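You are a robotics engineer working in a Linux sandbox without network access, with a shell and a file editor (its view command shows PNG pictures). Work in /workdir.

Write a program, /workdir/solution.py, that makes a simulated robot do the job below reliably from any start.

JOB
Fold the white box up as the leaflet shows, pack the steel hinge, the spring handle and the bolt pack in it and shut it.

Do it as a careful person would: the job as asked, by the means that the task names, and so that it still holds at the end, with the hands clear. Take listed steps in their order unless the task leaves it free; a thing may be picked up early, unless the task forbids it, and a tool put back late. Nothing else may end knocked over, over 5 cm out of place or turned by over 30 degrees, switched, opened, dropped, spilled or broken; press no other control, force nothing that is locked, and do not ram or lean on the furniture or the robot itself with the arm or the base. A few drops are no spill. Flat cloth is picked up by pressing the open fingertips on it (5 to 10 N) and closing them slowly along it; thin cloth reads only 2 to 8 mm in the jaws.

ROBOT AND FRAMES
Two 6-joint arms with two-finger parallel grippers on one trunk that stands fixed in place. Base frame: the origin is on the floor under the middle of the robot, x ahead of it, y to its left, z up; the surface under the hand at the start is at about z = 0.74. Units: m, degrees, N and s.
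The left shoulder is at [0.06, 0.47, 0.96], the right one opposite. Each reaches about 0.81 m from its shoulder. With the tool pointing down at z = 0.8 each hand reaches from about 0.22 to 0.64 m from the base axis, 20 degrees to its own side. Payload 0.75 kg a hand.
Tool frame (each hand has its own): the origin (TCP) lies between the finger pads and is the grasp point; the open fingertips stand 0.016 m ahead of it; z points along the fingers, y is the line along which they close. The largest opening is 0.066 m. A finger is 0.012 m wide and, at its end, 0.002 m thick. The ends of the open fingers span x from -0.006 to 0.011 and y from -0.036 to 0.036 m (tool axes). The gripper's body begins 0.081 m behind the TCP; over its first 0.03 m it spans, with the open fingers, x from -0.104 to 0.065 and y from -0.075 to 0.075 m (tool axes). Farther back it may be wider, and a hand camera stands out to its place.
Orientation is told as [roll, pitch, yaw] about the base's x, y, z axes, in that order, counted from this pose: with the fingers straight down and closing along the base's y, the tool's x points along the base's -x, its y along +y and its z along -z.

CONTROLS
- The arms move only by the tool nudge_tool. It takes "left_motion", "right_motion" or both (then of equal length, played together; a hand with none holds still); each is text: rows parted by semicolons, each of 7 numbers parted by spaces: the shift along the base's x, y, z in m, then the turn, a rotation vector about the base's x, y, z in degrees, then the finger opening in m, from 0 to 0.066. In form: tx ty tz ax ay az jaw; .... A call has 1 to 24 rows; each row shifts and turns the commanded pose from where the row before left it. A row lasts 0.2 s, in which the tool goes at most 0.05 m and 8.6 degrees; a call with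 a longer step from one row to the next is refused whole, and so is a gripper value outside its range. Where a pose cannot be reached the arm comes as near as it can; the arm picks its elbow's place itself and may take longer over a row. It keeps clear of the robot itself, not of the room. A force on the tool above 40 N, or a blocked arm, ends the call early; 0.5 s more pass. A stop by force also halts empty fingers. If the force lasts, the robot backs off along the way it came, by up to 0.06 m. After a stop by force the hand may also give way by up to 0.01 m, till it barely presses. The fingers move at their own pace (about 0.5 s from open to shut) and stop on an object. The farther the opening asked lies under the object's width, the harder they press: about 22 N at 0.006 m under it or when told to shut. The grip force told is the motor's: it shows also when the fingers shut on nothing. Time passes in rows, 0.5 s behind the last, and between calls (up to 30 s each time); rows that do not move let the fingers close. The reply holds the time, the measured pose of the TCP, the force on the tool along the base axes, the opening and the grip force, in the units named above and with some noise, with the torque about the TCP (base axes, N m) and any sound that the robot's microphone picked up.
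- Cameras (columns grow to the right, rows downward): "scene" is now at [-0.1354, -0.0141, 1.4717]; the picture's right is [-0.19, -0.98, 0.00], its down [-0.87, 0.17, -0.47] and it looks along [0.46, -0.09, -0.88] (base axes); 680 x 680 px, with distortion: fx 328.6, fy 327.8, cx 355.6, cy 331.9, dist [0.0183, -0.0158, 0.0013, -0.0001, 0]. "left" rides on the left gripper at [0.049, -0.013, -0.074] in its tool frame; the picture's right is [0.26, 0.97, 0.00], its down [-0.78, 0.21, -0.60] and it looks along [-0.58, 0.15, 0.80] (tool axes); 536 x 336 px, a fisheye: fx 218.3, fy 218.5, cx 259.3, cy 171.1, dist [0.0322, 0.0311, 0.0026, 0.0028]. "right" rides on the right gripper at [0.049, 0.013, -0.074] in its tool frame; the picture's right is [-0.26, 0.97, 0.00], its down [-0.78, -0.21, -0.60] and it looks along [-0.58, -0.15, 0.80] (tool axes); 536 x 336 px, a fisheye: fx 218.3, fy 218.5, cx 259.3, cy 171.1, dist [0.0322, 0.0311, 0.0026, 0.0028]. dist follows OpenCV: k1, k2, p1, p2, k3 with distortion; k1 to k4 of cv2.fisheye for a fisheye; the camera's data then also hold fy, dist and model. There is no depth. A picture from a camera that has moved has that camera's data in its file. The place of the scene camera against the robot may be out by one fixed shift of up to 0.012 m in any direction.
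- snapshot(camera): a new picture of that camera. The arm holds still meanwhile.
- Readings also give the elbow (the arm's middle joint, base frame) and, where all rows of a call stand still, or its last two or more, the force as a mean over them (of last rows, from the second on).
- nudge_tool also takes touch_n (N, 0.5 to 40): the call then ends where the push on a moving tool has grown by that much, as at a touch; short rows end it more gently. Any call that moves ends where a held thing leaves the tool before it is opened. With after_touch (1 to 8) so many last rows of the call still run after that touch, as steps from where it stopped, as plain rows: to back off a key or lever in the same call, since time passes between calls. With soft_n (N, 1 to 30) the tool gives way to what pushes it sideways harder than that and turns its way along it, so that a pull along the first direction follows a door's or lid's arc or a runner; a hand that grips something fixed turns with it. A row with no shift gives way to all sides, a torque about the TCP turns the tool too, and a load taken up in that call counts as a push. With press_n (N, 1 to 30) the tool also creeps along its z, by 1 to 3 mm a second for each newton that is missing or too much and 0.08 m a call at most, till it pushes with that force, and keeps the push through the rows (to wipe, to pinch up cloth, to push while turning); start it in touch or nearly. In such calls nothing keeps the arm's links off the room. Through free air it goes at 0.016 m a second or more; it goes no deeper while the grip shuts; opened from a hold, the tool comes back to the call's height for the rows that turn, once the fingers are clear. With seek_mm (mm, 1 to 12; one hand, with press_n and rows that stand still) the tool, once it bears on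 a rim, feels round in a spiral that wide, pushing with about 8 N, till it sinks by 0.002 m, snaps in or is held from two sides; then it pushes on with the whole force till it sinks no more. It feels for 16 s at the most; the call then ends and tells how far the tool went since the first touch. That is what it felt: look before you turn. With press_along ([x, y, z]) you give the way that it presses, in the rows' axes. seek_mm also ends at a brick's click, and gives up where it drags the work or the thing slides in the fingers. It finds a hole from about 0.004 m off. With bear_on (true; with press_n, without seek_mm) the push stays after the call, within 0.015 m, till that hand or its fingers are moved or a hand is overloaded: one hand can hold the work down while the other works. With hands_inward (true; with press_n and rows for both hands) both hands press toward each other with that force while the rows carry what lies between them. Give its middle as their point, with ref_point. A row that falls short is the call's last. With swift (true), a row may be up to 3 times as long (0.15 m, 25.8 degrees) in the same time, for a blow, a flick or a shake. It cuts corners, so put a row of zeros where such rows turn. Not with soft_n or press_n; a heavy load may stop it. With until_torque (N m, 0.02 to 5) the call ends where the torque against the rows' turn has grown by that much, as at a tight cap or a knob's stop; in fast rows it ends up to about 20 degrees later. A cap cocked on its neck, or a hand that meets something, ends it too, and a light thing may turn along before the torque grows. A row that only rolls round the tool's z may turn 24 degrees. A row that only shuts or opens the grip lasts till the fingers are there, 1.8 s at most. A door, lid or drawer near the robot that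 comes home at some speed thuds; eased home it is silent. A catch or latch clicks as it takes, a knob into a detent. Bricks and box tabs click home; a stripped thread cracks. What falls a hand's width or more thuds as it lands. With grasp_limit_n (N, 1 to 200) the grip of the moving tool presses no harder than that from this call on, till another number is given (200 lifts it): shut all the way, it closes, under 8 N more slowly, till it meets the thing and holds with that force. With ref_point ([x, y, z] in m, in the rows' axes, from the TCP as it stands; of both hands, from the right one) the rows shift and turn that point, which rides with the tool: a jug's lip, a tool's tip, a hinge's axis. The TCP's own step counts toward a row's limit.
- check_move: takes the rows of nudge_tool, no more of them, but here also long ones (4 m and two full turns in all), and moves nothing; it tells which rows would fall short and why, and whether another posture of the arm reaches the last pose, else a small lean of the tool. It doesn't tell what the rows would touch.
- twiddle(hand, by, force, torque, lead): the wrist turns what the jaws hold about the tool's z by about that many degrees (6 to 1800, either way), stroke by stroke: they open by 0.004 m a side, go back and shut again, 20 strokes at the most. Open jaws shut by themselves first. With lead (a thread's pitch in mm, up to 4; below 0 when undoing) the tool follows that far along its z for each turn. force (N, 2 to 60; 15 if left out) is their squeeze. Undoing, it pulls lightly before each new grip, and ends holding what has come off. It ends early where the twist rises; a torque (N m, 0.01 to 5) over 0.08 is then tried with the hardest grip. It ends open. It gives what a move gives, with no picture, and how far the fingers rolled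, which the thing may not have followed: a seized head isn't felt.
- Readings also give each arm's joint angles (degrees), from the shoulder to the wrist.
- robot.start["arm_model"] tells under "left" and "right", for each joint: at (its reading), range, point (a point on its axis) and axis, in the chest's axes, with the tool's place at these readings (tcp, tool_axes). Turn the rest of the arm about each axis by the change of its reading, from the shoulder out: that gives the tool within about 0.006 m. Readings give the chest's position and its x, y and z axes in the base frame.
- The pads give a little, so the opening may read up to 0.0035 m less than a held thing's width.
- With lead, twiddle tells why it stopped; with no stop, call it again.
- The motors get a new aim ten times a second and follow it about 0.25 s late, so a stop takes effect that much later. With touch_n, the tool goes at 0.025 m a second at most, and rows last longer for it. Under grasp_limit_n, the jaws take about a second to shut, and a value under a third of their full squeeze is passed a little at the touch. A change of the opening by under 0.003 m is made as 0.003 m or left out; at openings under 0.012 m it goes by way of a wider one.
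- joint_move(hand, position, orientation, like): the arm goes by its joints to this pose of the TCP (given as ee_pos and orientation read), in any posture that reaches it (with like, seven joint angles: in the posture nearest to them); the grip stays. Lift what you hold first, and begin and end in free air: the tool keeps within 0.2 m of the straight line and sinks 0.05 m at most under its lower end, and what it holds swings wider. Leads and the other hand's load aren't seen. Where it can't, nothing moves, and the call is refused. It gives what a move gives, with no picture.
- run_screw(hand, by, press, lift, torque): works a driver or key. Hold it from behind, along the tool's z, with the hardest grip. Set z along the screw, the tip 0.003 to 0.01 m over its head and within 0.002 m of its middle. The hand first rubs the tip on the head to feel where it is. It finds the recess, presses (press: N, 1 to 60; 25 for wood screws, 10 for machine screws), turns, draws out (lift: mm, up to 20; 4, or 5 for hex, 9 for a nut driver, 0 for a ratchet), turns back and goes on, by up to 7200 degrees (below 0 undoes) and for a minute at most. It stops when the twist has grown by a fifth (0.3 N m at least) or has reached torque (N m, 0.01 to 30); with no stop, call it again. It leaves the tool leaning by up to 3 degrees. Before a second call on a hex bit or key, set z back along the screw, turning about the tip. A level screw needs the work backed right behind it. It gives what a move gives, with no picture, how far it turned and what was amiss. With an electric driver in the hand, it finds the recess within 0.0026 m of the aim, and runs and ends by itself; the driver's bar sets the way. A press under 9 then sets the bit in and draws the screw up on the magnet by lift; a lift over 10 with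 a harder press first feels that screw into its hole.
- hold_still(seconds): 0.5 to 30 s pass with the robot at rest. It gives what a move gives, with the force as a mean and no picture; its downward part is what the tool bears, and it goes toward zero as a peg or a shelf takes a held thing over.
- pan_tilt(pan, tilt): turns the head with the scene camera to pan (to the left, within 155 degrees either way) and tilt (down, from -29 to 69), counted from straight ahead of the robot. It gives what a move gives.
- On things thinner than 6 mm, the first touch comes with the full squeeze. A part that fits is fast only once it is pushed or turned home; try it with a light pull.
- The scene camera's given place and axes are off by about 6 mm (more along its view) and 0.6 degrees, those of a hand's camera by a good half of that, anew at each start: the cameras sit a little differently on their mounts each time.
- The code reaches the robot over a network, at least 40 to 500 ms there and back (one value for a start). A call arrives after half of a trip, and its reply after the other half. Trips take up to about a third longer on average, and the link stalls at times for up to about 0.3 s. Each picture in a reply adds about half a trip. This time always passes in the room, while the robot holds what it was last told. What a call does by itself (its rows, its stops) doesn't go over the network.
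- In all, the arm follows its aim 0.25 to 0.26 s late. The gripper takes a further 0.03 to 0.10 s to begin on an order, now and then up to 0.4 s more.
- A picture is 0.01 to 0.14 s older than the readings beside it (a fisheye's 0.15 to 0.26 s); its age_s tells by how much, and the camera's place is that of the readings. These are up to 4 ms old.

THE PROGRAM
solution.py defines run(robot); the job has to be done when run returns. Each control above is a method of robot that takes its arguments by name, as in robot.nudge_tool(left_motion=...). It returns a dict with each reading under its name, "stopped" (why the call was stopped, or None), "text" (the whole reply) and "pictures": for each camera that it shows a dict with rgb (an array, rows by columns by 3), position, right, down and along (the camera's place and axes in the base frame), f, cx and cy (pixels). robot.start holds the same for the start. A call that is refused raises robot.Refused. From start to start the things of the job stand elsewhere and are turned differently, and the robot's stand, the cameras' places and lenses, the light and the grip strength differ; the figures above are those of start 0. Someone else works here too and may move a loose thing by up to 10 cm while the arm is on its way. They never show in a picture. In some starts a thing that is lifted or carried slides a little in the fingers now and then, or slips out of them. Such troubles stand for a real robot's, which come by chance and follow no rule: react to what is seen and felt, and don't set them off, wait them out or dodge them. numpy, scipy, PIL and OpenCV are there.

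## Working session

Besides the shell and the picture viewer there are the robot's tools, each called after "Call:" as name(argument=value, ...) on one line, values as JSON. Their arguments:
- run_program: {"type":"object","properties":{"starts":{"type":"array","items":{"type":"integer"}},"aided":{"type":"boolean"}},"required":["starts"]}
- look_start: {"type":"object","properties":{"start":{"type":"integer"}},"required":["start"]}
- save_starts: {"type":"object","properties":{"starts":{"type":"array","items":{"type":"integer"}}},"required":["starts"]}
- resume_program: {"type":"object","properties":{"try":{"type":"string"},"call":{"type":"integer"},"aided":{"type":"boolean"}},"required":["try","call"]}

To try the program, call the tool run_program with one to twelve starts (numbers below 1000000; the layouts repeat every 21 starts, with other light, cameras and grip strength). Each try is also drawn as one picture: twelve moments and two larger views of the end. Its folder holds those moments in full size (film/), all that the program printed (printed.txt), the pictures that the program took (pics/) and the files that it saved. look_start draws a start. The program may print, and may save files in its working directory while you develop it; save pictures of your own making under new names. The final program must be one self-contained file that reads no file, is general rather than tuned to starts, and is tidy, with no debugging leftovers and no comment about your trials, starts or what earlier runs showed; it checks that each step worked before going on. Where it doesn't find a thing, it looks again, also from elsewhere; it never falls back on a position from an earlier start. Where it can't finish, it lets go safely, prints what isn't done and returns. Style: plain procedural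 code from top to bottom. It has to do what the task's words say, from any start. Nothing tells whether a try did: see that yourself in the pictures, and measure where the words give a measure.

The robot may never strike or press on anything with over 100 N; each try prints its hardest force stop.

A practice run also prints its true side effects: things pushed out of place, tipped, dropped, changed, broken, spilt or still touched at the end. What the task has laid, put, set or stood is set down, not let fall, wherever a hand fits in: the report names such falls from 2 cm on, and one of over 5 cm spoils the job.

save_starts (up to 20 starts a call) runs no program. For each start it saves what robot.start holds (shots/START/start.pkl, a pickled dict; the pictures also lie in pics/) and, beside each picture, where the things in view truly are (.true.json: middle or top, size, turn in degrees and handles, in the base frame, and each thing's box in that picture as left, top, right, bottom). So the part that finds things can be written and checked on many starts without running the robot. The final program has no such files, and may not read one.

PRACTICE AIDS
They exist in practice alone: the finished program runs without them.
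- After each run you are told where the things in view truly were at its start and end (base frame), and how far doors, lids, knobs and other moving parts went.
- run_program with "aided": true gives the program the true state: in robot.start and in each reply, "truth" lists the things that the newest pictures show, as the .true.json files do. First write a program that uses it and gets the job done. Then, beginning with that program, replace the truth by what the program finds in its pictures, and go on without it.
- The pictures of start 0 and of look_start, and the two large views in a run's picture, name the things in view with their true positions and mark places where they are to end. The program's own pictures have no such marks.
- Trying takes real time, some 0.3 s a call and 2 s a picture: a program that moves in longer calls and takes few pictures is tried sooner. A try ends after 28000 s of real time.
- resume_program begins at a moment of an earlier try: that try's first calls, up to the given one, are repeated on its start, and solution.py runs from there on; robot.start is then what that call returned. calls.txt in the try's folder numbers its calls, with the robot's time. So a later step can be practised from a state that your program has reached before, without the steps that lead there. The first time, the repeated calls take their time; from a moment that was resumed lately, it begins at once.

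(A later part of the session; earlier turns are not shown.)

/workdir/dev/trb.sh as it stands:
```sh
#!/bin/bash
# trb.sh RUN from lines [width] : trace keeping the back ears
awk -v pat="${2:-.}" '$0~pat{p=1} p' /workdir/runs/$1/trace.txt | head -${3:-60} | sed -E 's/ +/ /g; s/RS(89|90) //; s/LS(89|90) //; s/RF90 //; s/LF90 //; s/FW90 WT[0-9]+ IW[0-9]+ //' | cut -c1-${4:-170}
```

```bash
cd /workdir/dev; for r in ../runs/08[1]_start* ../runs/078_start*; do echo -n "$(basename $r): "; awk '/== tuck_wings/{p=1} p' $r/trace.txt | sed -n '2,5p' | sed -E 's/ +/ /g; s/ \|.*//; s/(RS|LS|RF|LF|RB|LB|FW|WT|IW|LW|RW|FL)[0-9]+ ?//g' | tr '\n' ';'; echo; done; ./trb.sh 081_start713 '== tow' 12 120; ./trb.sh 081_start509 '== raise_far' 16 120
```

```text
081_start509: 409 s293 n269 a71 BW22 LID10 ;411 s293 n269 a71 BW22 LID10 ;412 s293 n269 a71 BW69 LID18 ;413 s293 n269 a71 BW90 LID25 ;
081_start531: 393 s295 n272 a73 BW20 LID11 ;395 s313 n262 a73 BW17 LID12 ;396 s316 n260 a74 BW50 LID35 ;397 s316 n260 a74 BW76 LID36 ;
081_start553: 427 s289 n264 a71 BW21 LID11 ;429 s289 n264 a71 BW21 LID11 ;430 s289 n264 a71 BW69 LID18 ;431 s289 n264 a71 BW90 LID25 ;
081_start576: 393 s294 n267 a74 BW22 LID10 ;395 s294 n267 a74 BW22 LID10 ;396 s294 n267 a74 BW70 LID18 ;397 s294 n267 a74 BW90 LID26 ;
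081_start602: 393 s293 n262 a71 BW21 LID10 ;395 s293 n262 a71 BW22 LID10 ;396 s293 n262 a71 BW69 LID18 ;397 s293 n262 a71 BW90 LID25 ;
081_start624: 392 s286 n272 a74 BW21 LID11 ;394 s286 n272 a74 BW21 LID11 ;395 s286 n272 a74 BW69 LID18 ;396 s286 n272 a74 BW90 LID26 ;
081_start646: ## 421 look s 0,-1,1 BW~24 LID~4;423 s287 n274 a72 BW21 LID11 ;425 s287 n274 a72 BW21 LID11 ;426 s287 n274 a72 BW69 LID19 ;
081_start668: ## 424 look s 2,-0,0 BW~20 LID~12;426 s296 n276 a73 BW21 LID12 ;428 s296 n276 a73 BW21 LID12 ;429 s296 n276 a73 BW68 LID20 ;
081_start691: ## 432 look s 1,-0,1 BW~16 LID~16;434 s292 n269 a73 BW20 LID11 ;436 s308 n260 a74 BW17 LID12 ;437 s312 n258 a74 BW53 LID31 ;
081_start713: 440 s281 n268 a72 BW22 LID10 ;442 s281 n268 a72 BW22 LID10 ;443 s281 n268 a72 BW69 LID18 ;444 s281 n268 a72 BW90 LID26 ;
081_start727: ## 408 look s 0,-1,0 BW~20 LID~12;410 s295 n274 a72 BW21 LID11 ;412 s295 n274 a72 BW21 LID11 ;413 s295 n274 a72 BW69 LID19 ;
081_start753: 396 s294 n272 a71 BW20 LID11 ;398 s294 n272 a71 BW21 LID12 ;399 s294 n272 a71 BW68 LID19 ;400 s294 n272 a71 BW90 LID26 ;
078_start231: 404 s295 n269 a71 BW21 LID11 ;406 s295 n269 a71 BW21 LID11 ;407 s295 n269 a71 BW69 LID18 ;408 s295 n269 a71 BW90 LID26 ;
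078_start253: 437 s287 n267 a72 BW22 LID10 ;439 s287 n267 a72 BW22 LID10 ;440 s287 n267 a72 BW69 LID18 ;441 s287 n267 a72 BW90 LID25 ;
078_start275: 423 s291 n277 a74 BW21 LID11 ;425 s291 n277 a74 BW21 LID11 ;426 s291 n277 a74 BW69 LID18 ;427 s291 n277 a74 BW90 LID25 ;
078_start297: 485 s282 n265 a72 BW21 LID10 ;487 s282 n265 a72 BW21 LID10 ;488 s282 n265 a72 BW69 LID18 ;489 s282 n265 a72 BW90 LID25 ;
078_start319: ## 421 look s 0,-1,0 BW~28 LID~0;423 s286 n277 a72 BW21 LID11 ;425 s286 n277 a72 BW22 LID11 ;426 s286 n277 a72 BW69 LID19 ;
078_start344: 398 s290 n274 a71 BW22 LID12 ;400 s290 n274 a71 BW22 LID12 ;401 s290 n274 a71 BW68 LID19 ;402 s290 n274 a71 BW90 LID26 ;
078_start367: 423 s288 n274 a72 BW21 LID11 ;425 s288 n274 a72 BW21 LID11 ;426 s288 n274 a72 BW69 LID19 ;427 s288 n274 a72 BW90 LID26 ;
078_start389: 450 s291 n274 a73 BW21 LID10 ;452 s291 n274 a73 BW21 LID10 ;453 s291 n274 a73 BW69 LID18 ;454 s291 n274 a73 BW90 LID25 ;
078_start411: ## 510 look s -0,-0,1 BW~16 LID~16;512 s285 n278 a74 BW21 LID10 ;514 s287 n276 a74 BW21 LID11 ;515 s287 n276 a74 BW68 LID18 ;
078_start438: 
078_start454: 488 s289 n275 a74 BW21 LID11 ;490 s289 n275 a74 BW21 LID11 ;491 s289 n275 a74 BW69 LID19 ;492 s289 n275 a74 BW90 LID26 ;
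078_start76: 
## == tow 89
 91 s73 n411 a11 | r 77,-51,42 e 0,-1,-2 F -3,-2,2 j30 L12
 93 s73 n411 a11 | r 75,-51,7 e -1,-1,-1 F 1,-0,3 j30 L12
 94 s73 n411 a11 | r 75,-51,5 e -1,-1,-3 F -3,-2,10 j30 L12
 95 s81 n414 a12 | r 99,-48,5 e -2,2,-4 F -4,-1,2 j30 L12
## !! 96 ['stopped in row 5 (right hand): the force on the tool passed its limit at 40 N (the readings are from after th
## Trouble while trying to tow: stopped in row 5 (right hand): the force on the tool passed its limit at 40 N (the readi
 98 s81 n414 a12 | l 197,234,224 e -0,-2,4 F -0,-0,2 j66 L1
 99 s78 n414 a12 | r -149,-247,4 e 2,-2,2 F 2,-2,2 j45 L8
100 s76 n412 a11 | r -161,-238,59 e -1,-1,-2 F 5,-2,-3 j46 L7
101 s76 n412 a11 | r -160,-237,104 e -0,-0,-1 F 1,-0,-4 j46 L8
103 s76 n412 a11 | r -348,-203,242 e -1,1,2 F 4,-1,1 j66 L13
## == raise_far_side 137
## 138 look s 0,-0,0 LS~4 | s259 n245 a49 
## 139 look s -0,-1,-0 | s259 n245 a49 
140 s259 n245 a49 | l 65,113,63 e -0,-5,3 F 0,4,1 j0 L-15 | r -36,-139,83 e -1,0,-3 F -3,1,2 j66 L20
142 s259 n245 a49 | l 65,115,14 e 0,-3,2 F 1,0,2 j0 L-15
143 s258 n243 a49 TILT15 RS-4 | l 64,109,-16 e -1,-6,4 F 1,5,6 j0 L-15
144 s258 n243 a49 TILT15 RS-4 | r -37,-91,38 e -2,-1,-4 F 0,-2,1 j66 L20
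145 s259 n243 a49 TILT9 | l 65,114,15 e 0,-4,3 F -1,-6,-4 j0 L-15
146 s259 n243 a49 TILT9 | l 65,114,95 e 0,-4,5 F -1,-1,-4 j0 L-15
147 s258 n230 a49 LS33 | r -34,-105,21 e 1,7,4 F -7,3,11 j3 L19
149 s267 n242 a49 LS85 | r -25,-89,39 e 9,-0,19 F -0,0,13 j2 L22
150 s318 n247 a49 LS83 | r -25,-77,39 e 9,11,17 F -11,3,18 j2 L22
## !! 151 ["right hand out of reach, approached as far as the arm can: row 1 (row 1: the arm can't take that pose from t
## Trouble while trying to raise_far_side: a pose was out of reach
152 s318 n247 a49 LS68 | l 8,135,100 e 0,-0,0 F 1,-3,-3 j15 L-15
153 s318 n247 a49 LS68 | l 23,148,160 e 0,0,4 F -0,-0,-3 j15 L-15
```

```bash
cd /workdir/dev; wc -l *.py | tail -60; ls /workdir | head -50
```

```text
    23 g2.py
     4 g3.py
    10 g4.py
     9 g5.py
     4 g6.py
    29 geo.py
    18 kin.py
    13 lay.py
    11 lg.py
    13 lib0.py
    11 mk.py
    19 mk2.py
    18 mont.py
    31 opt.py
    14 t1.py
    13 t10.py
    16 t11.py
    16 t11b.py
    20 t12.py
    19 t13.py
    11 t14.py
     8 t15.py
     8 t16.py
     5 t17.py
     7 t18.py
    12 t19.py
    10 t2.py
    12 t20.py
    10 t21.py
     9 t22.py
    13 t23.py
    10 t24.py
    10 t25.py
     9 t26.py
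    17 t27.py
     9 t28.py
    11 t29.py
    40 t3.py
    10 t30.py
    30 t31.py
     9 t32.py
    16 t33.py
    19 t34.py
     6 t35.py
    14 t36.py
    16 t37.py
     7 t38.py
    10 t4.py
    12 t5.py
    17 t6.py
     9 t7.py
    20 t8.py
    20 t9.py
    23 tb.py
    14 v1.py
    10 v2.py
    10 x1.py
     8 x_views.py
    51 z_run.py
  3939 total
__pycache__
dev
pics
runs
shots
solution.py
start0
```

```bash
cd /workdir/dev; cat d_fold.py
```

```text
# ---------------------------------------------------------------- bringing the blank to the table's edge

# Degrees by which the fingertip turns in a slot before it takes the blank along.
TWIST_PLAY = 11


def slide(path, force, **pace):
    """Lead the right hand along a path while it bears on the table."""
    move(right=path, press_n=force, press_along=DOWN, **pace)


def tow_once(goal):
    """Put a fingertip in the far slot and draw the blank toward the goal."""
    def finger(x, y, z, twist=0):
        lean = np.clip(200 * (np.linalg.norm((S['box'][0] - SHOULDER['right'])[:2]) - 0.43), 12, 30)
        return at(x, y, z, (lean, 0), twist, 30, -1)

    start, path = S['box'], []
    play = np.clip(in_box_axes(goal[0] + rz(goal[1]) @ (0.075, -0.05, 0))[1] + 50, -11, 11)
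    twist = TWIST_PLAY * (1 if offset_from(goal)[2] < 0 and not far_from(goal) else -1)
    approach(right=finger(62, -50, 40))
    move(right=finger(62, -50, 5), step=10)
    slide(finger(62, -50, 5), 3, rest=3)
    slide(finger(86, -50, 5), 3, step=4)
    for part in np.linspace(0, 1, 9)[1:]:
        S['box'] = blend(start, goal, part)
        path.append(finger(86 - 8 * part, -50 + play * min(1, 3 * part), 5, twist * min(1, 2 * part)))
    slide(path, 7, step=7, turn=3)
    lag = (path[-1][0] - actual('right')[0]) * (1, 1, 0)
    slide((path[-1][0] + lag,) + path[-1][1:], 5, step=4)
    slide(path[-1], 3, step=4)
    lift_off('right', (-10, 0, 50))
    stand_by('right')


def swing_blank(turn):
    """Push the far wing's edge toward the near side, so that the blank swings back by so many degrees."""
    def finger(y, z, angle=0):
        return swung(at(-210, y, z, (0, 17), 90, 30, -1), (70, 0, 0), -UP, angle)

    approach(right=finger(-143, 45))
    feel_down('right', [finger(-143, 6)])
    slide([finger(-122, 6, angle) for angle in np.linspace(0, turn, 4)], 2, step=7)
    S['box'] = box_point(70 * np.array([1 - cos(turn), sin(turn), 0])), S['box'][1] - turn
    lift_off('right', (0, -15, 50))
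    stand_by('right')


def far_from(goal):
    return np.linalg.norm(S['box'][0] - goal[0]) > 0.08


def overhang(x=65, y=118):
    """How far (mm) a spot, as a rule that where the near side is pressed down, lies beyond the table's edge."""
    return 1000 * (S['edge'] - table_place(box_point((x, y, 0)))[1])


def tow():
    """Bring the flat blank to the table's edge, so that its near side overhangs."""
    goal = work_places()[0]
    for _ in range(6):
        look()
        along, _, turn = offset_from(goal)
        if turn > 9 and not far_from(goal):
            swing_blank(turn + 3)
        elif abs(along) > 24 or abs(turn) > 13 or not 48 < overhang() < 84:
            tow_once(goal)
        else:
            return True
    return False


# ---------------------------------------------------------------- sides and ears

# Card springs back to about two thirds of its deepest bend, if that is kept up for so many seconds.
CREASE_TIME = 8
ANY_FOLD = np.arange(0, 121, 4)


def bend_of(name):
    """A panel's measured fold; a slight one can't be told from none."""
    return S['folds'][name] * (S['folds'][name] > 25)


def standing(*names, above=55):
    """Look whether these panels stand up."""
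    look(*({name: ANY_FOLD} for name in names))
    return all(S['folds'][name] > above for name in names)


def on_far_side(angle, jaw=0, out=19, finger=0, lean=20):
    """The hand round the far side when that stands at an angle, so many mm from its crease."""
    upright = at(-35, -86.5, 1.5 + out, (lean, 0), 90, jaw, finger)
    return swung(upright, (0, -86.5, 1.5), (-1, 0, 0), angle - 90)


def pinch_far_side(angle, out=19):
    approach(right=on_far_side(angle, 50, 90))
    move(right=on_far_side(angle, 50, out), step=15)
    set_jaw('right', 0)


def slide_by_far_side(goal, out=19):
    start, path = S['box'], []
    for part in np.linspace(0, 1, 6):
        S['box'] = blend(start, goal, part)
        path.append(shifted(on_far_side(85, 0, out), UP))
    move(right=path, step=10, turn=4)
    set_jaw('right', 30)
    move(right=on_far_side(85, 30, 90), step=20)
    stand_by('right')


def bring_to(goal, out=19):
    """Slide the box to a place by its standing far side, pinched so many mm from its crease."""
    for _ in range(4):
        if (np.abs(offset_from(goal)) < (15, 9, 6)).all():
            return
        pinch_far_side(85, out)
        slide_by_far_side(goal, out)
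        look({'far side': ANY_FOLD})
    raise RuntimeError('the box does not come to its place')


def raise_far_side():
    """Tip the blank over the table's edge, so that a finger gets under the far side, and fold that up."""
    def thumb(z):
        return at(65, 118 + min(z, 0) / 6, z, (-15, -10), 90)

    def under(jaw, out=19):
        return shifted(on_far_side(42, jaw, out, -1, max(20, S['box'][1] - 36)), (0, -12, 3))

    if standing('far side'):
        return True
    if S['folds']['far side'] > 25:
        pinch_far_side(45)
    elif tow():
        approach(left=thumb(60), right=under(OPEN, 85))
        move(left=thumb(12), step=15)
        move(left=thumb(1 + 57 * overhang() / overhang(-35, -139.5)), step=5)
        move(right=under(OPEN), step=10)
        move(left=[thumb(0), thumb(12)], step=6)
        move(left=thumb(90), step=20)
        move(right=[under(jaw) for jaw in (54, 42, 30, 18, 0)], step=5, rest=3)
    else:
        return False
    move(right=[on_far_side(angle) for angle in (*range(55, 136, 10), *range(125, 84, -10))], step=10, turn=6)
    slide_by_far_side(work_places()[1])
    stand_by('left')
    return standing('far side')


def crease_side(finger, first, last):
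    """Push a side over with a fingertip, from a first angle to well past upright, and let it come back."""
    move(left=[finger(angle) for angle in (*range(first, last - 5, 10), last)], step=10)
    wait(CREASE_TIME)
    move(left=[finger(angle) for angle in range(140, 69, -10)] + [shifted(finger(70), 45 * UP)], step=12)


def raise_near_side():
    """Hook the near side up where it overhangs, then crease the far one as deeply."""
    def near(angle):
        return at(42, 86.5 + 42 * cos(angle), 1.5 + 42 * sin(angle), (-28, -25 + max(angle, 0) / 10), 90, 40, 1)

    def far(angle):
        return at(42, -91.5 - 40 * cos(angle), 1.5 + 40 * sin(angle), (-26, -40 + angle / 6), 95)

    if standing('near side', 'far side', above=70):
        return True
    bring_to(work_places()[1])
    holding, outside = at(-25, -3, 6, (24, 5), 10), shifted(near(-20), (0, 34, 0))
    approach(left=shifted(outside, 95 * UP), right=shifted(holding, 85 * UP))
    hold_down('right', holding, 10)
    if S['folds']['near side'] <= 70:
        move(left=outside, step=20)
        crease_side(near, -20, 148)
    go(left=shifted(far(60), (0, -22, 50)))
    move(left=shifted(far(60), (0, -22, 5)), step=15)
    crease_side(far, 60, 157)
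    lift_off('right', 80 * UP)
    stand_by(*HANDS)
    return standing('near side', 'far side', above=70)


def fold_ear(hand, side, end):
    """Pinch an ear from above and swing it in, well past its place; a back one farther, lest it jam the back wall."""
    sx, sy = ENDS[end], SIDES[side]
    radius, last = (27, 149) if end == 'front' else (36, 156)

    def pinch(angle, jaw=0, z=30):
        flat = at(sx * (78.3 + radius), sy * 86.5, z, (0, 0), 270 if (side, end) == ('far', 'front') else 90, jaw)
        return swung(swung(flat, (sx * 78.3, sy * 86.5, 0), (0, 0, -sx * sy), angle), (0, sy * 86.5, 1.5), (sy, 0, 0), -3)

    first = bend_of(f'{side} {end} ear')
    go(**{hand: pinch(first, 50, 85)})
    move_hand(hand, pinch(first, 50), step=15)
    set_jaw(hand, 0)
    move_hand(hand, [pinch(angle) for angle in np.linspace(first, last, 12)], step=10)
    wait(CREASE_TIME)
    move_hand(hand, [pinch(angle) for angle in np.linspace(last, 85, 5)], step=10)
    set_jaw(hand, 25)
    move_hand(hand, pinch(85, 25, 90), step=20)


def fold_ears(end, hand, helper, holding):
    ears = {side: f'{side} {end} ear' for side in SIDES}
    if standing(*ears.values()):
        return True
    bring_to(work_places()[2])
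    approach(**{helper: shifted(holding(), 85 * UP)})
    hold_down(helper, holding(), 6)
    for side, ear in ears.items():
        if S['folds'][ear] <= 55:
            fold_ear(hand, side, end)
    lift_off(helper, 90 * UP)
    stand_by(*HANDS)
    return standing(*ears.values())


def fold_front_ears():
    return fold_ears('front', 'left', 'right', lambda: at(-150, -10, 6, (10, 0), 90))


def fold_back_ears():
    return fold_ears('back', 'right', 'left', lambda: at(115, -40, 6, (-20, 0), 0))


# ---------------------------------------------------------------- the front wall

def on_floor():
    return at(-50, -4, 6, (28, 8), -10)


def astride_front(z, lean, jaw):
    return at(78, 8, z, (lean, -5), 0, jaw)


def inner_finger(x, z, jaw, lean):
    return at(x, 12, z, (lean, -8), 0, jaw, -1)


def measure_front():
    """Find which shape the front has: flat, creased, half raised, or rolled up."""
    view = look({'front wall': (0,)})
    shapes = [(0, 0, 0), (0, 22, 3), (0, 42, 5), (0, 55, 8), (90, 80, 100)]
    shapes += [(wall, *rest) for wall in (34, 42, 50) for rest in ((0, 0), (30, 5), (55, 8), (52, 54))]
    shapes = [dict(zip(('front wall', 'wall top', 'inner wall'), shape)) for shape in shapes]
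    S['folds'].update(max(shapes, key=lambda shape: edge_evidence(view, {**S['folds'], **shape})))
    return S['folds']['front wall'], S['folds']['wall top']


def hook_up(holding, crease, radius, last):
    """Hook a panel up where it overhangs and crease it, while the other hand holds the card down behind it."""
    def hook(angle, out=0):
        lean = -50 + 0.1 * max(angle, 0), 5 - 0.17 * angle
        return at(crease + radius * cos(angle) + out, 40 - 0.2 * angle, 3 + radius * sin(angle), lean, 0)

    bring_to(work_places()[2])
    outside = at(228, 45, -28, (-50, 8), 0)
    approach(left=shifted(outside, 120 * UP), right=shifted(holding(), 85 * UP))
    hold_down('right', holding(), 12)
    move(left=outside, step=20)
    move(left=[hook(angle) for angle in (-40, -20, 0, 10)], step=8)
    move(left=[hook(angle) for angle in np.linspace(20, last, 9)], step=8)
    wait(CREASE_TIME)
    move(left=[hook(0.8 * last), hook(0.6 * last, 5), hook(0.5 * last, 50), shifted(hook(last, 100), 70 * UP)], step=12)
    lift_off('right', 80 * UP)
    stand_by(*HANDS)


def crease_inner_wall():
    """Crease the inner wall beforehand, so that rolling it doesn't drive the front wall in between the sides."""
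    if measure_front()[1] < 40:
        hook_up(lambda: at(105, -2, 6, (38, 0), 0), 134, 45, 108)
    return measure_front()[1] >= 40


def raise_front_wall():
    if S['folds']['front wall'] == 0:
        hook_up(lambda: at(15, -4, 6, (30, 8), -10), 83, 44, 88)
    return measure_front()[0] > 0


def tabs_clicked():
    return ' '.join(S['heard']).count('click') >= 2


def squeeze_front():
    """Squeeze both front walls together, and roll the hand so that it draws the inner one down till its tabs click."""
    for lean in (10, 2, 10, -2, 2):
        move(left=[astride_front(14, lean, 30), astride_front(14, lean, 0)], step=5, turn=4, rest=6)
        if opening('left') < 6:
            break
        for more in (8, 16):
            if not tabs_clicked():
                move(left=astride_front(14, lean + more, 0), turn=4, rest=2)
        if tabs_clicked():
            break
    set_jaw('left', 34)
    move(left=[astride_front(25, 0, 34), astride_front(110, -10, 50)], step=15)


def roll_front():
    """Stand the front wall up with the outer finger, while the inner one takes the inner wall over the ears and down."""
    rolled = measure_front()[0] > 80
    if not rolled:
        bring_to(work_places()[2])
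    approach(left=astride_front(90, -10, 40) if rolled else inner_finger(175, 135, 60, -47), right=shifted(on_floor(), 85 * UP))
    hold_down('right', on_floor(), 10)
    if not rolled:
        move(left=[inner_finger(x, 88, 60, -47) for x in (170, 110)], step=20)
        servo('left', [inner_finger(*place) for place in (
            (80, 88, 60, -47), (58, 88, 60, -47), (47, 87, 60, -47), (46, 84, 58, -45), (46, 75, 55, -38), (43, 64, 54, -28),
            (42, 54, 53, -20), (43, 43, 51, -13), (46, 32, 46, -6), (51, 23, 40, 0), (57, 17, 34, 4))])
    squeeze_front()
    lift_off('right', 80 * UP)
    stand_by(*HANDS)
    if measure_front()[0] < 80 or not tabs_clicked():
        return False
    S['folds'].update({'near side': 89, 'far side': 89, 'near front ear': 90, 'far front ear': 90})
    return True


# ---------------------------------------------------------------- lid, wings and flap

LID_SCAN = {'back wall': np.arange(0, 97, 4), 'lid': np.arange(0, 33, 4)}


def measure_lid(*scans):
    """Measure the open lid, and first put the tray back in its place should it have strayed."""
    view = look(LID_SCAN, *scans)
    if S['anchored'] or (np.abs(offset_from(work_places()[2])) < (45, 28, 15)).all():
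        return view
    bring_to(work_places()[2], 34)
    return look(LID_SCAN, *scans)


def on_front_wall(jaw=0, z=12):
    return at(78, -10, z, (0, -12), 0, jaw)


def anchor():
    """Hold the tray by its front wall with the left hand."""
    if not S['anchored']:
        approach(left=on_front_wall(40, 80))
        move(left=on_front_wall(40), step=15)
        set_jaw('left', 0)
        S['anchored'] = True


def lid_axes(wall, lid):
    """The lid's crease, the way along the lid and its inward normal, with the back wall and the lid at these angles."""
    crease = np.array([-81.5 - 53 * cos(wall), 0, 1.5 + 53 * sin(wall)])
    return crease, np.array([-cos(wall + lid), 0, sin(wall + lid)]), np.array([sin(wall + lid), 0, cos(wall + lid)])


def raise_back_wall():
    """Tip the tray so that a finger gets under the flap, and fold the back wall and the lid up with it."""
    def finger(x, z, lean=45):
        return at(x, -40, z, (lean, 12), 90)

    def arc(angle, radius):
        return finger(-81.5 - radius * cos(angle), radius * sin(angle))

    def tipped(angle):
        return swung(on_front_wall(), (81.5, 0, 0), (0, 1, 0), angle)

    measure_lid()
    anchor()
    go(right=finger(-375, 90))
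    move(right=finger(-360, 20), step=15)
    move(left=[tipped(5), tipped(11)], turn=3)
    move(right=finger(-305, 20), step=15)
    move(left=[tipped(8), tipped(4), tipped(0), on_front_wall(z=10)], right=[arc(angle, 222) for angle in (10, 15, 20, 25)], step=15)
    move(right=[arc(angle, 222 - angle / 5) for angle in range(35, 96, 10)], step=20)
    move(right=[finger(-40, 198), finger(-12, 188)], step=15)
    wait(CREASE_TIME)
    move(right=[finger(-80, 205), finger(-150, 200), finger(-230, 185), finger(-300, 200, 35)], step=20)
    stand_by('right')
    look({'back wall': np.arange(0, 61, 4), 'lid': np.arange(0, 111, 5)})
    return S['folds']['back wall'] > 25


def crease_wing(side):
    """Pinch a wing from the lid's free end, lift the lid by it to where the wrist turns well, and bend the wing in."""
    def pinch(lid, angle, jaw=0, back=0):
        _, along, inward = lid_axes(*lifted)
        out = np.array([0, SIDES[side] * cos(angle), 0]) + inward * sin(angle)
        crease, way, _ = lid_axes(*lid)
        return pointing(crease + (112 + back) * way + (0, SIDES[side] * 82.5, 0) + 27 * out, -along, np.cross(along, out), jaw)

    resting, lifted, first = (S['folds']['back wall'], S['folds']['lid']), (50, 14), bend_of(side + ' wing')
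    go(right=pinch(resting, first, 60, 105))
    move(right=pinch(resting, first, 60), step=15)
    set_jaw('right', 0)
    move(right=[pinch(lifted, angle) for angle in np.linspace(first, 115, 10)], step=10)
    wait(CREASE_TIME)
    move(right=[pinch(lifted, angle) for angle in np.linspace(115, 60, 5)] + [pinch(resting, 60)], step=10)
    set_jaw('right', 25)
    move(right=pinch(resting, 60, 25, 105), step=20)


def crease_wings():
    wings = [side + ' wing' for side in SIDES]
    measure_lid(*({wing: ANY_FOLD} for wing in wings))
    anchor()
    for side in ('far', 'near'):
        if S['folds'][side + ' wing'] < 35:
            crease_wing(side)
    stand_by('right')
    S['folds'].update(dict.fromkeys(wings, 60))
    look(LID_SCAN, *({wing: ANY_FOLD} for wing in wings))
    return all(S['folds'][wing] >= 35 for wing in wings)


def crease_flap():
    """Bend the flap well in, and the lid back meanwhile, so that the hand stays clear of the tray."""
    def pinch(wall, lid, angle, jaw=0, back=0):
        crease, along, inward = lid_axes(wall, lid)
        out = along * cos(angle) + inward * sin(angle)
        return pointing(crease + 153 * along + (18 + back) * out, -out, np.cross((0, 1, 0), out), jaw)

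    measure_lid({'flap': ANY_FOLD})
    anchor()
    first, deepest, last = (S['folds']['back wall'], S['folds']['lid'], bend_of('flap')), (23, -6, 131), (23, 9, 72)
    go(right=pinch(*first, 60, 60))
    move(right=pinch(*first, 60), step=15)
    set_jaw('right', 0)
    move(right=[pinch(*shape) for shape in np.linspace(first, deepest, 14)], step=10)
    wait(CREASE_TIME)
    move(right=[pinch(*shape) for shape in np.linspace(deepest, last, 7)], step=10)
    set_jaw('right', 30)
    move(right=pinch(*last, 30, 60), step=20)
    set_jaw('left', 30)
    move(left=on_front_wall(30, 90), step=15)
    S['anchored'] = False
    stand_by(*HANDS)
    S['folds']['flap'] = 72
    look(LID_SCAN, {'flap': ANY_FOLD})
    return S['folds']['flap'] >= 50


# ---------------------------------------------------------------- packing

def footprint(name, place):
    return cv2.convexHull(np.float32(1000 * part_corners(name, place)[:, :2]))


def free_slots(name):
    """Places in the tray for a part: the handle along the back wall, the others side by side before it."""
    if name == 'spring handle':
        slots = [(-34, y, turn) for y in (0, -10, -19, 15) for turn in (90, 270)]
    else:
        aside = 35 if grip_for(name)[0] < 30 else 27
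        slots = [(21, y, turn) for y in (-aside, aside) for turn in (0, 180)]
    slots = [(box_point((x, y, 0)), S['box'][1] + turn) for x, y, turn in slots]
    others = [footprint(other, place) for other, place in S['parts'].items() if other != name]
    overlaps = [sum(cv2.intersectConvexConvex(footprint(name, slot), other)[0] for other in others) for slot in slots]
    return [slot for slot, area in zip(slots, overlaps) if area < min(overlaps) + 150]


def in_tray(name):
    x, y, _ = in_box_axes(part_corners(name, S['parts'][name])).T
    return -82 < x.min() and x.max() < 68 and np.abs(y).max() < 76


def pack():
    """Set the parts in the tray one by one, until all are seen to lie there."""
    for _ in range(7):
        view = measure_lid()
        for name in PARTS:
            find_part(name, view)
        packed = [name for name in PARTS if in_tray(name)]
        if len(packed) == len(PARTS):
            return True
        plans = [(name, *plan_carry(name, dict.fromkeys(HANDS, free_slots(name)))) for name in PARTS if name not in packed]
        *plan, least = max(plans, key=lambda plan: min(plan[-1], 1))
        if least < -8:
            raise RuntimeError(f'the {plan[0]} is out of reach')
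        carry_part(*plan, 3, 92)
    return False


# ---------------------------------------------------------------- shutting

def behind_lid(wall, lid, out, inside=-1.5, lean=45):
    """The shut fingers so many mm out from the lid's crease and inside of its plane."""
    crease, along, inward = lid_axes(wall, lid)
    x, _, z = crease + out * along + inside * inward
    return at(x, -25, z, (lean, 12), -90)


def on_wing(side, wall, lid, out, away=0):
    """The open jaws astride the lid's side edge: one finger behind the lid, the other so many mm outside the wing."""
    crease, along, inward = lid_axes(wall, lid)
    sy = SIDES[side]
    outward, slant = np.array([0, sy, 0]), min(68, 186 - wall - lid) if side == 'near' else 126 - wall - lid
    across, deep = outward * cos(22) + inward * sin(22), inward * cos(22) - outward * sin(22)
    depth = (OPEN * sin(22) - 1.5 - away) / cos(22) - 6 * sin(slant)
    point = crease + (105 + 5 * sy) * along + (82.5 + out) * outward + depth * deep - OPEN / 2 * across
    return pointing(point, cos(slant) * deep - sin(slant) * along, across, OPEN)


def on_flap(lid, out, jaw, depth, away=0):
    """One fingertip on the lid so many mm from its crease, the other at that depth outside the flap."""
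    crease, along, inward = lid_axes(90, lid)
    tilt = np.degrees(np.arcsin(depth / jaw))
    across, deep = along * cos(tilt) + inward * sin(tilt), inward * cos(tilt) - along * sin(tilt)
    point = crease + (0, 10, 0) + out * along - (1.5 + away) * inward + jaw / 2 * across
    return pointing(point, cos(15) * deep - (0, sin(15), 0), across, jaw)


def lid_slope():
    return 180 - S['folds']['back wall'] - S['folds']['lid']


def tucked_in(*names):
    """Measure the lowered lid, and whether these of its flap and wings hang inside the tray or stick out over it."""
    view = look({'back wall': (88, 84), 'lid': np.arange(30, 97, 3), 'flap': (94, 74, 60, 45)})
    resting = min(72, 18 + 5 * lid_slope())
    for name in names:
        S['folds'][name] = 92
        outside = scan_folds(view, {name: resting - np.array((0, 9, 18)) if name == 'flap' else (40, 25)})
        if edge_evidence(view, {**S['folds'], **outside}) > edge_evidence(view, S['folds']) + 10:
            S['folds'].update(outside)
    return all(S['folds'][name] > 90 for name in names)


def tuck_wings():
    """Lift the lid from behind, squeeze both wings in by its corners and lower it till they are between the sides."""
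    def both(*places):
        return {'left': [on_wing('near', *place) for place in places], 'right': [on_wing('far', *place) for place in places]}

    look(LID_SCAN)
    approach(left=on_wing('near', 88, 18, 125, 25), right=behind_lid(25, 10, 225, 30, 52))
    move(right=[behind_lid(25, 10, 205, -35, 52), behind_lid(25, 10, 135, -25, 52)], step=20)
    move(right=[behind_lid(wall, 12, 135, -10, 52) for wall in (45, 60, 75)], step=20)
    move(right=[behind_lid(88, 15, 125), behind_lid(92, 22, 115)], step=20)
    wait(CREASE_TIME / 2)
    move(right=behind_lid(75, 14, 115, -25), step=20)
    go(right=on_wing('far', 75, 14, 35, 25))
    move(right=[on_wing('far', 75, 14, 35), on_wing('far', 88, 18, 35)], step=15)
    move(left=on_wing('near', 88, 18, 35, 25), step=20)
    for place in (88, 18, 35), (88, 18, 5), (88, 18, -22), (91, 26, -22), (91, 34, -22), (91, 42, -22), (91, 52, -20), (91, 62, -10):
        move(**both(place), step=10)
    move(**both((91, 62, 20, 5), (91, 62, 30, 40), (91, 62, 50, 80)), step=12)
    stand_by(*HANDS)
    S['folds'].update({'near wing': 90, 'far wing': 90, 'near back ear': 90, 'far back ear': 90})
    look({'back wall': np.arange(24, 93, 4), 'lid': np.arange(0, 81, 4)})
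    return lid_slope() < 45


def tuck_flap():
    """Squeeze the flap in by the lid's front edge and lower it behind the front wall; the other hand backs the box."""
    def backing(x, z=22):
        return at(x, -10, z, (30, 15), -90)

    tucked_in('flap')
    first = np.clip(87 - lid_slope(), 56, 74)
    approach(left=on_flap(first, 130, OPEN, 27, 50), right=backing(-125, 70))
    move(left=on_flap(first, 126, OPEN, 27, 12), right=[backing(-110), backing(-88)], step=12)
    for lid, *place, x in ((60, 122, OPEN, 27, -86), (61, 114, 54, 27, -82), (62, 107, 45, 25, -79), (65, 104, 41, 23, -77),
                           (71, 104, 41, 23, -77), (78, 104, 41, 23, -77), (85, 104, 41, 22, -77), (85, 103, OPEN, 17, -88)):
        move(left=on_flap(max(lid, first), *place), right=backing(x), step=8, turn=5, rest=1)
    move(left=on_flap(88, 106, OPEN, 8), right=backing(-120, 60), step=12, turn=4)
    move(left=on_flap(88, 120, OPEN, 8, 70), right=backing(-150, 120), step=15)
    stand_by(*HANDS)
    return tucked_in('flap') and lid_slope() < 16


def press_lid():
    def finger(z):
        return at(45, 0, z, (-10, -15), 0)

    approach(left=finger(110))
    move(left=[finger(80), finger(55)], step=8)
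    wait(CREASE_TIME)
    move(left=finger(120), step=15)
    stand_by('left')
    return tucked_in('flap', 'near wing', 'far wing') and lid_slope() < 4
```

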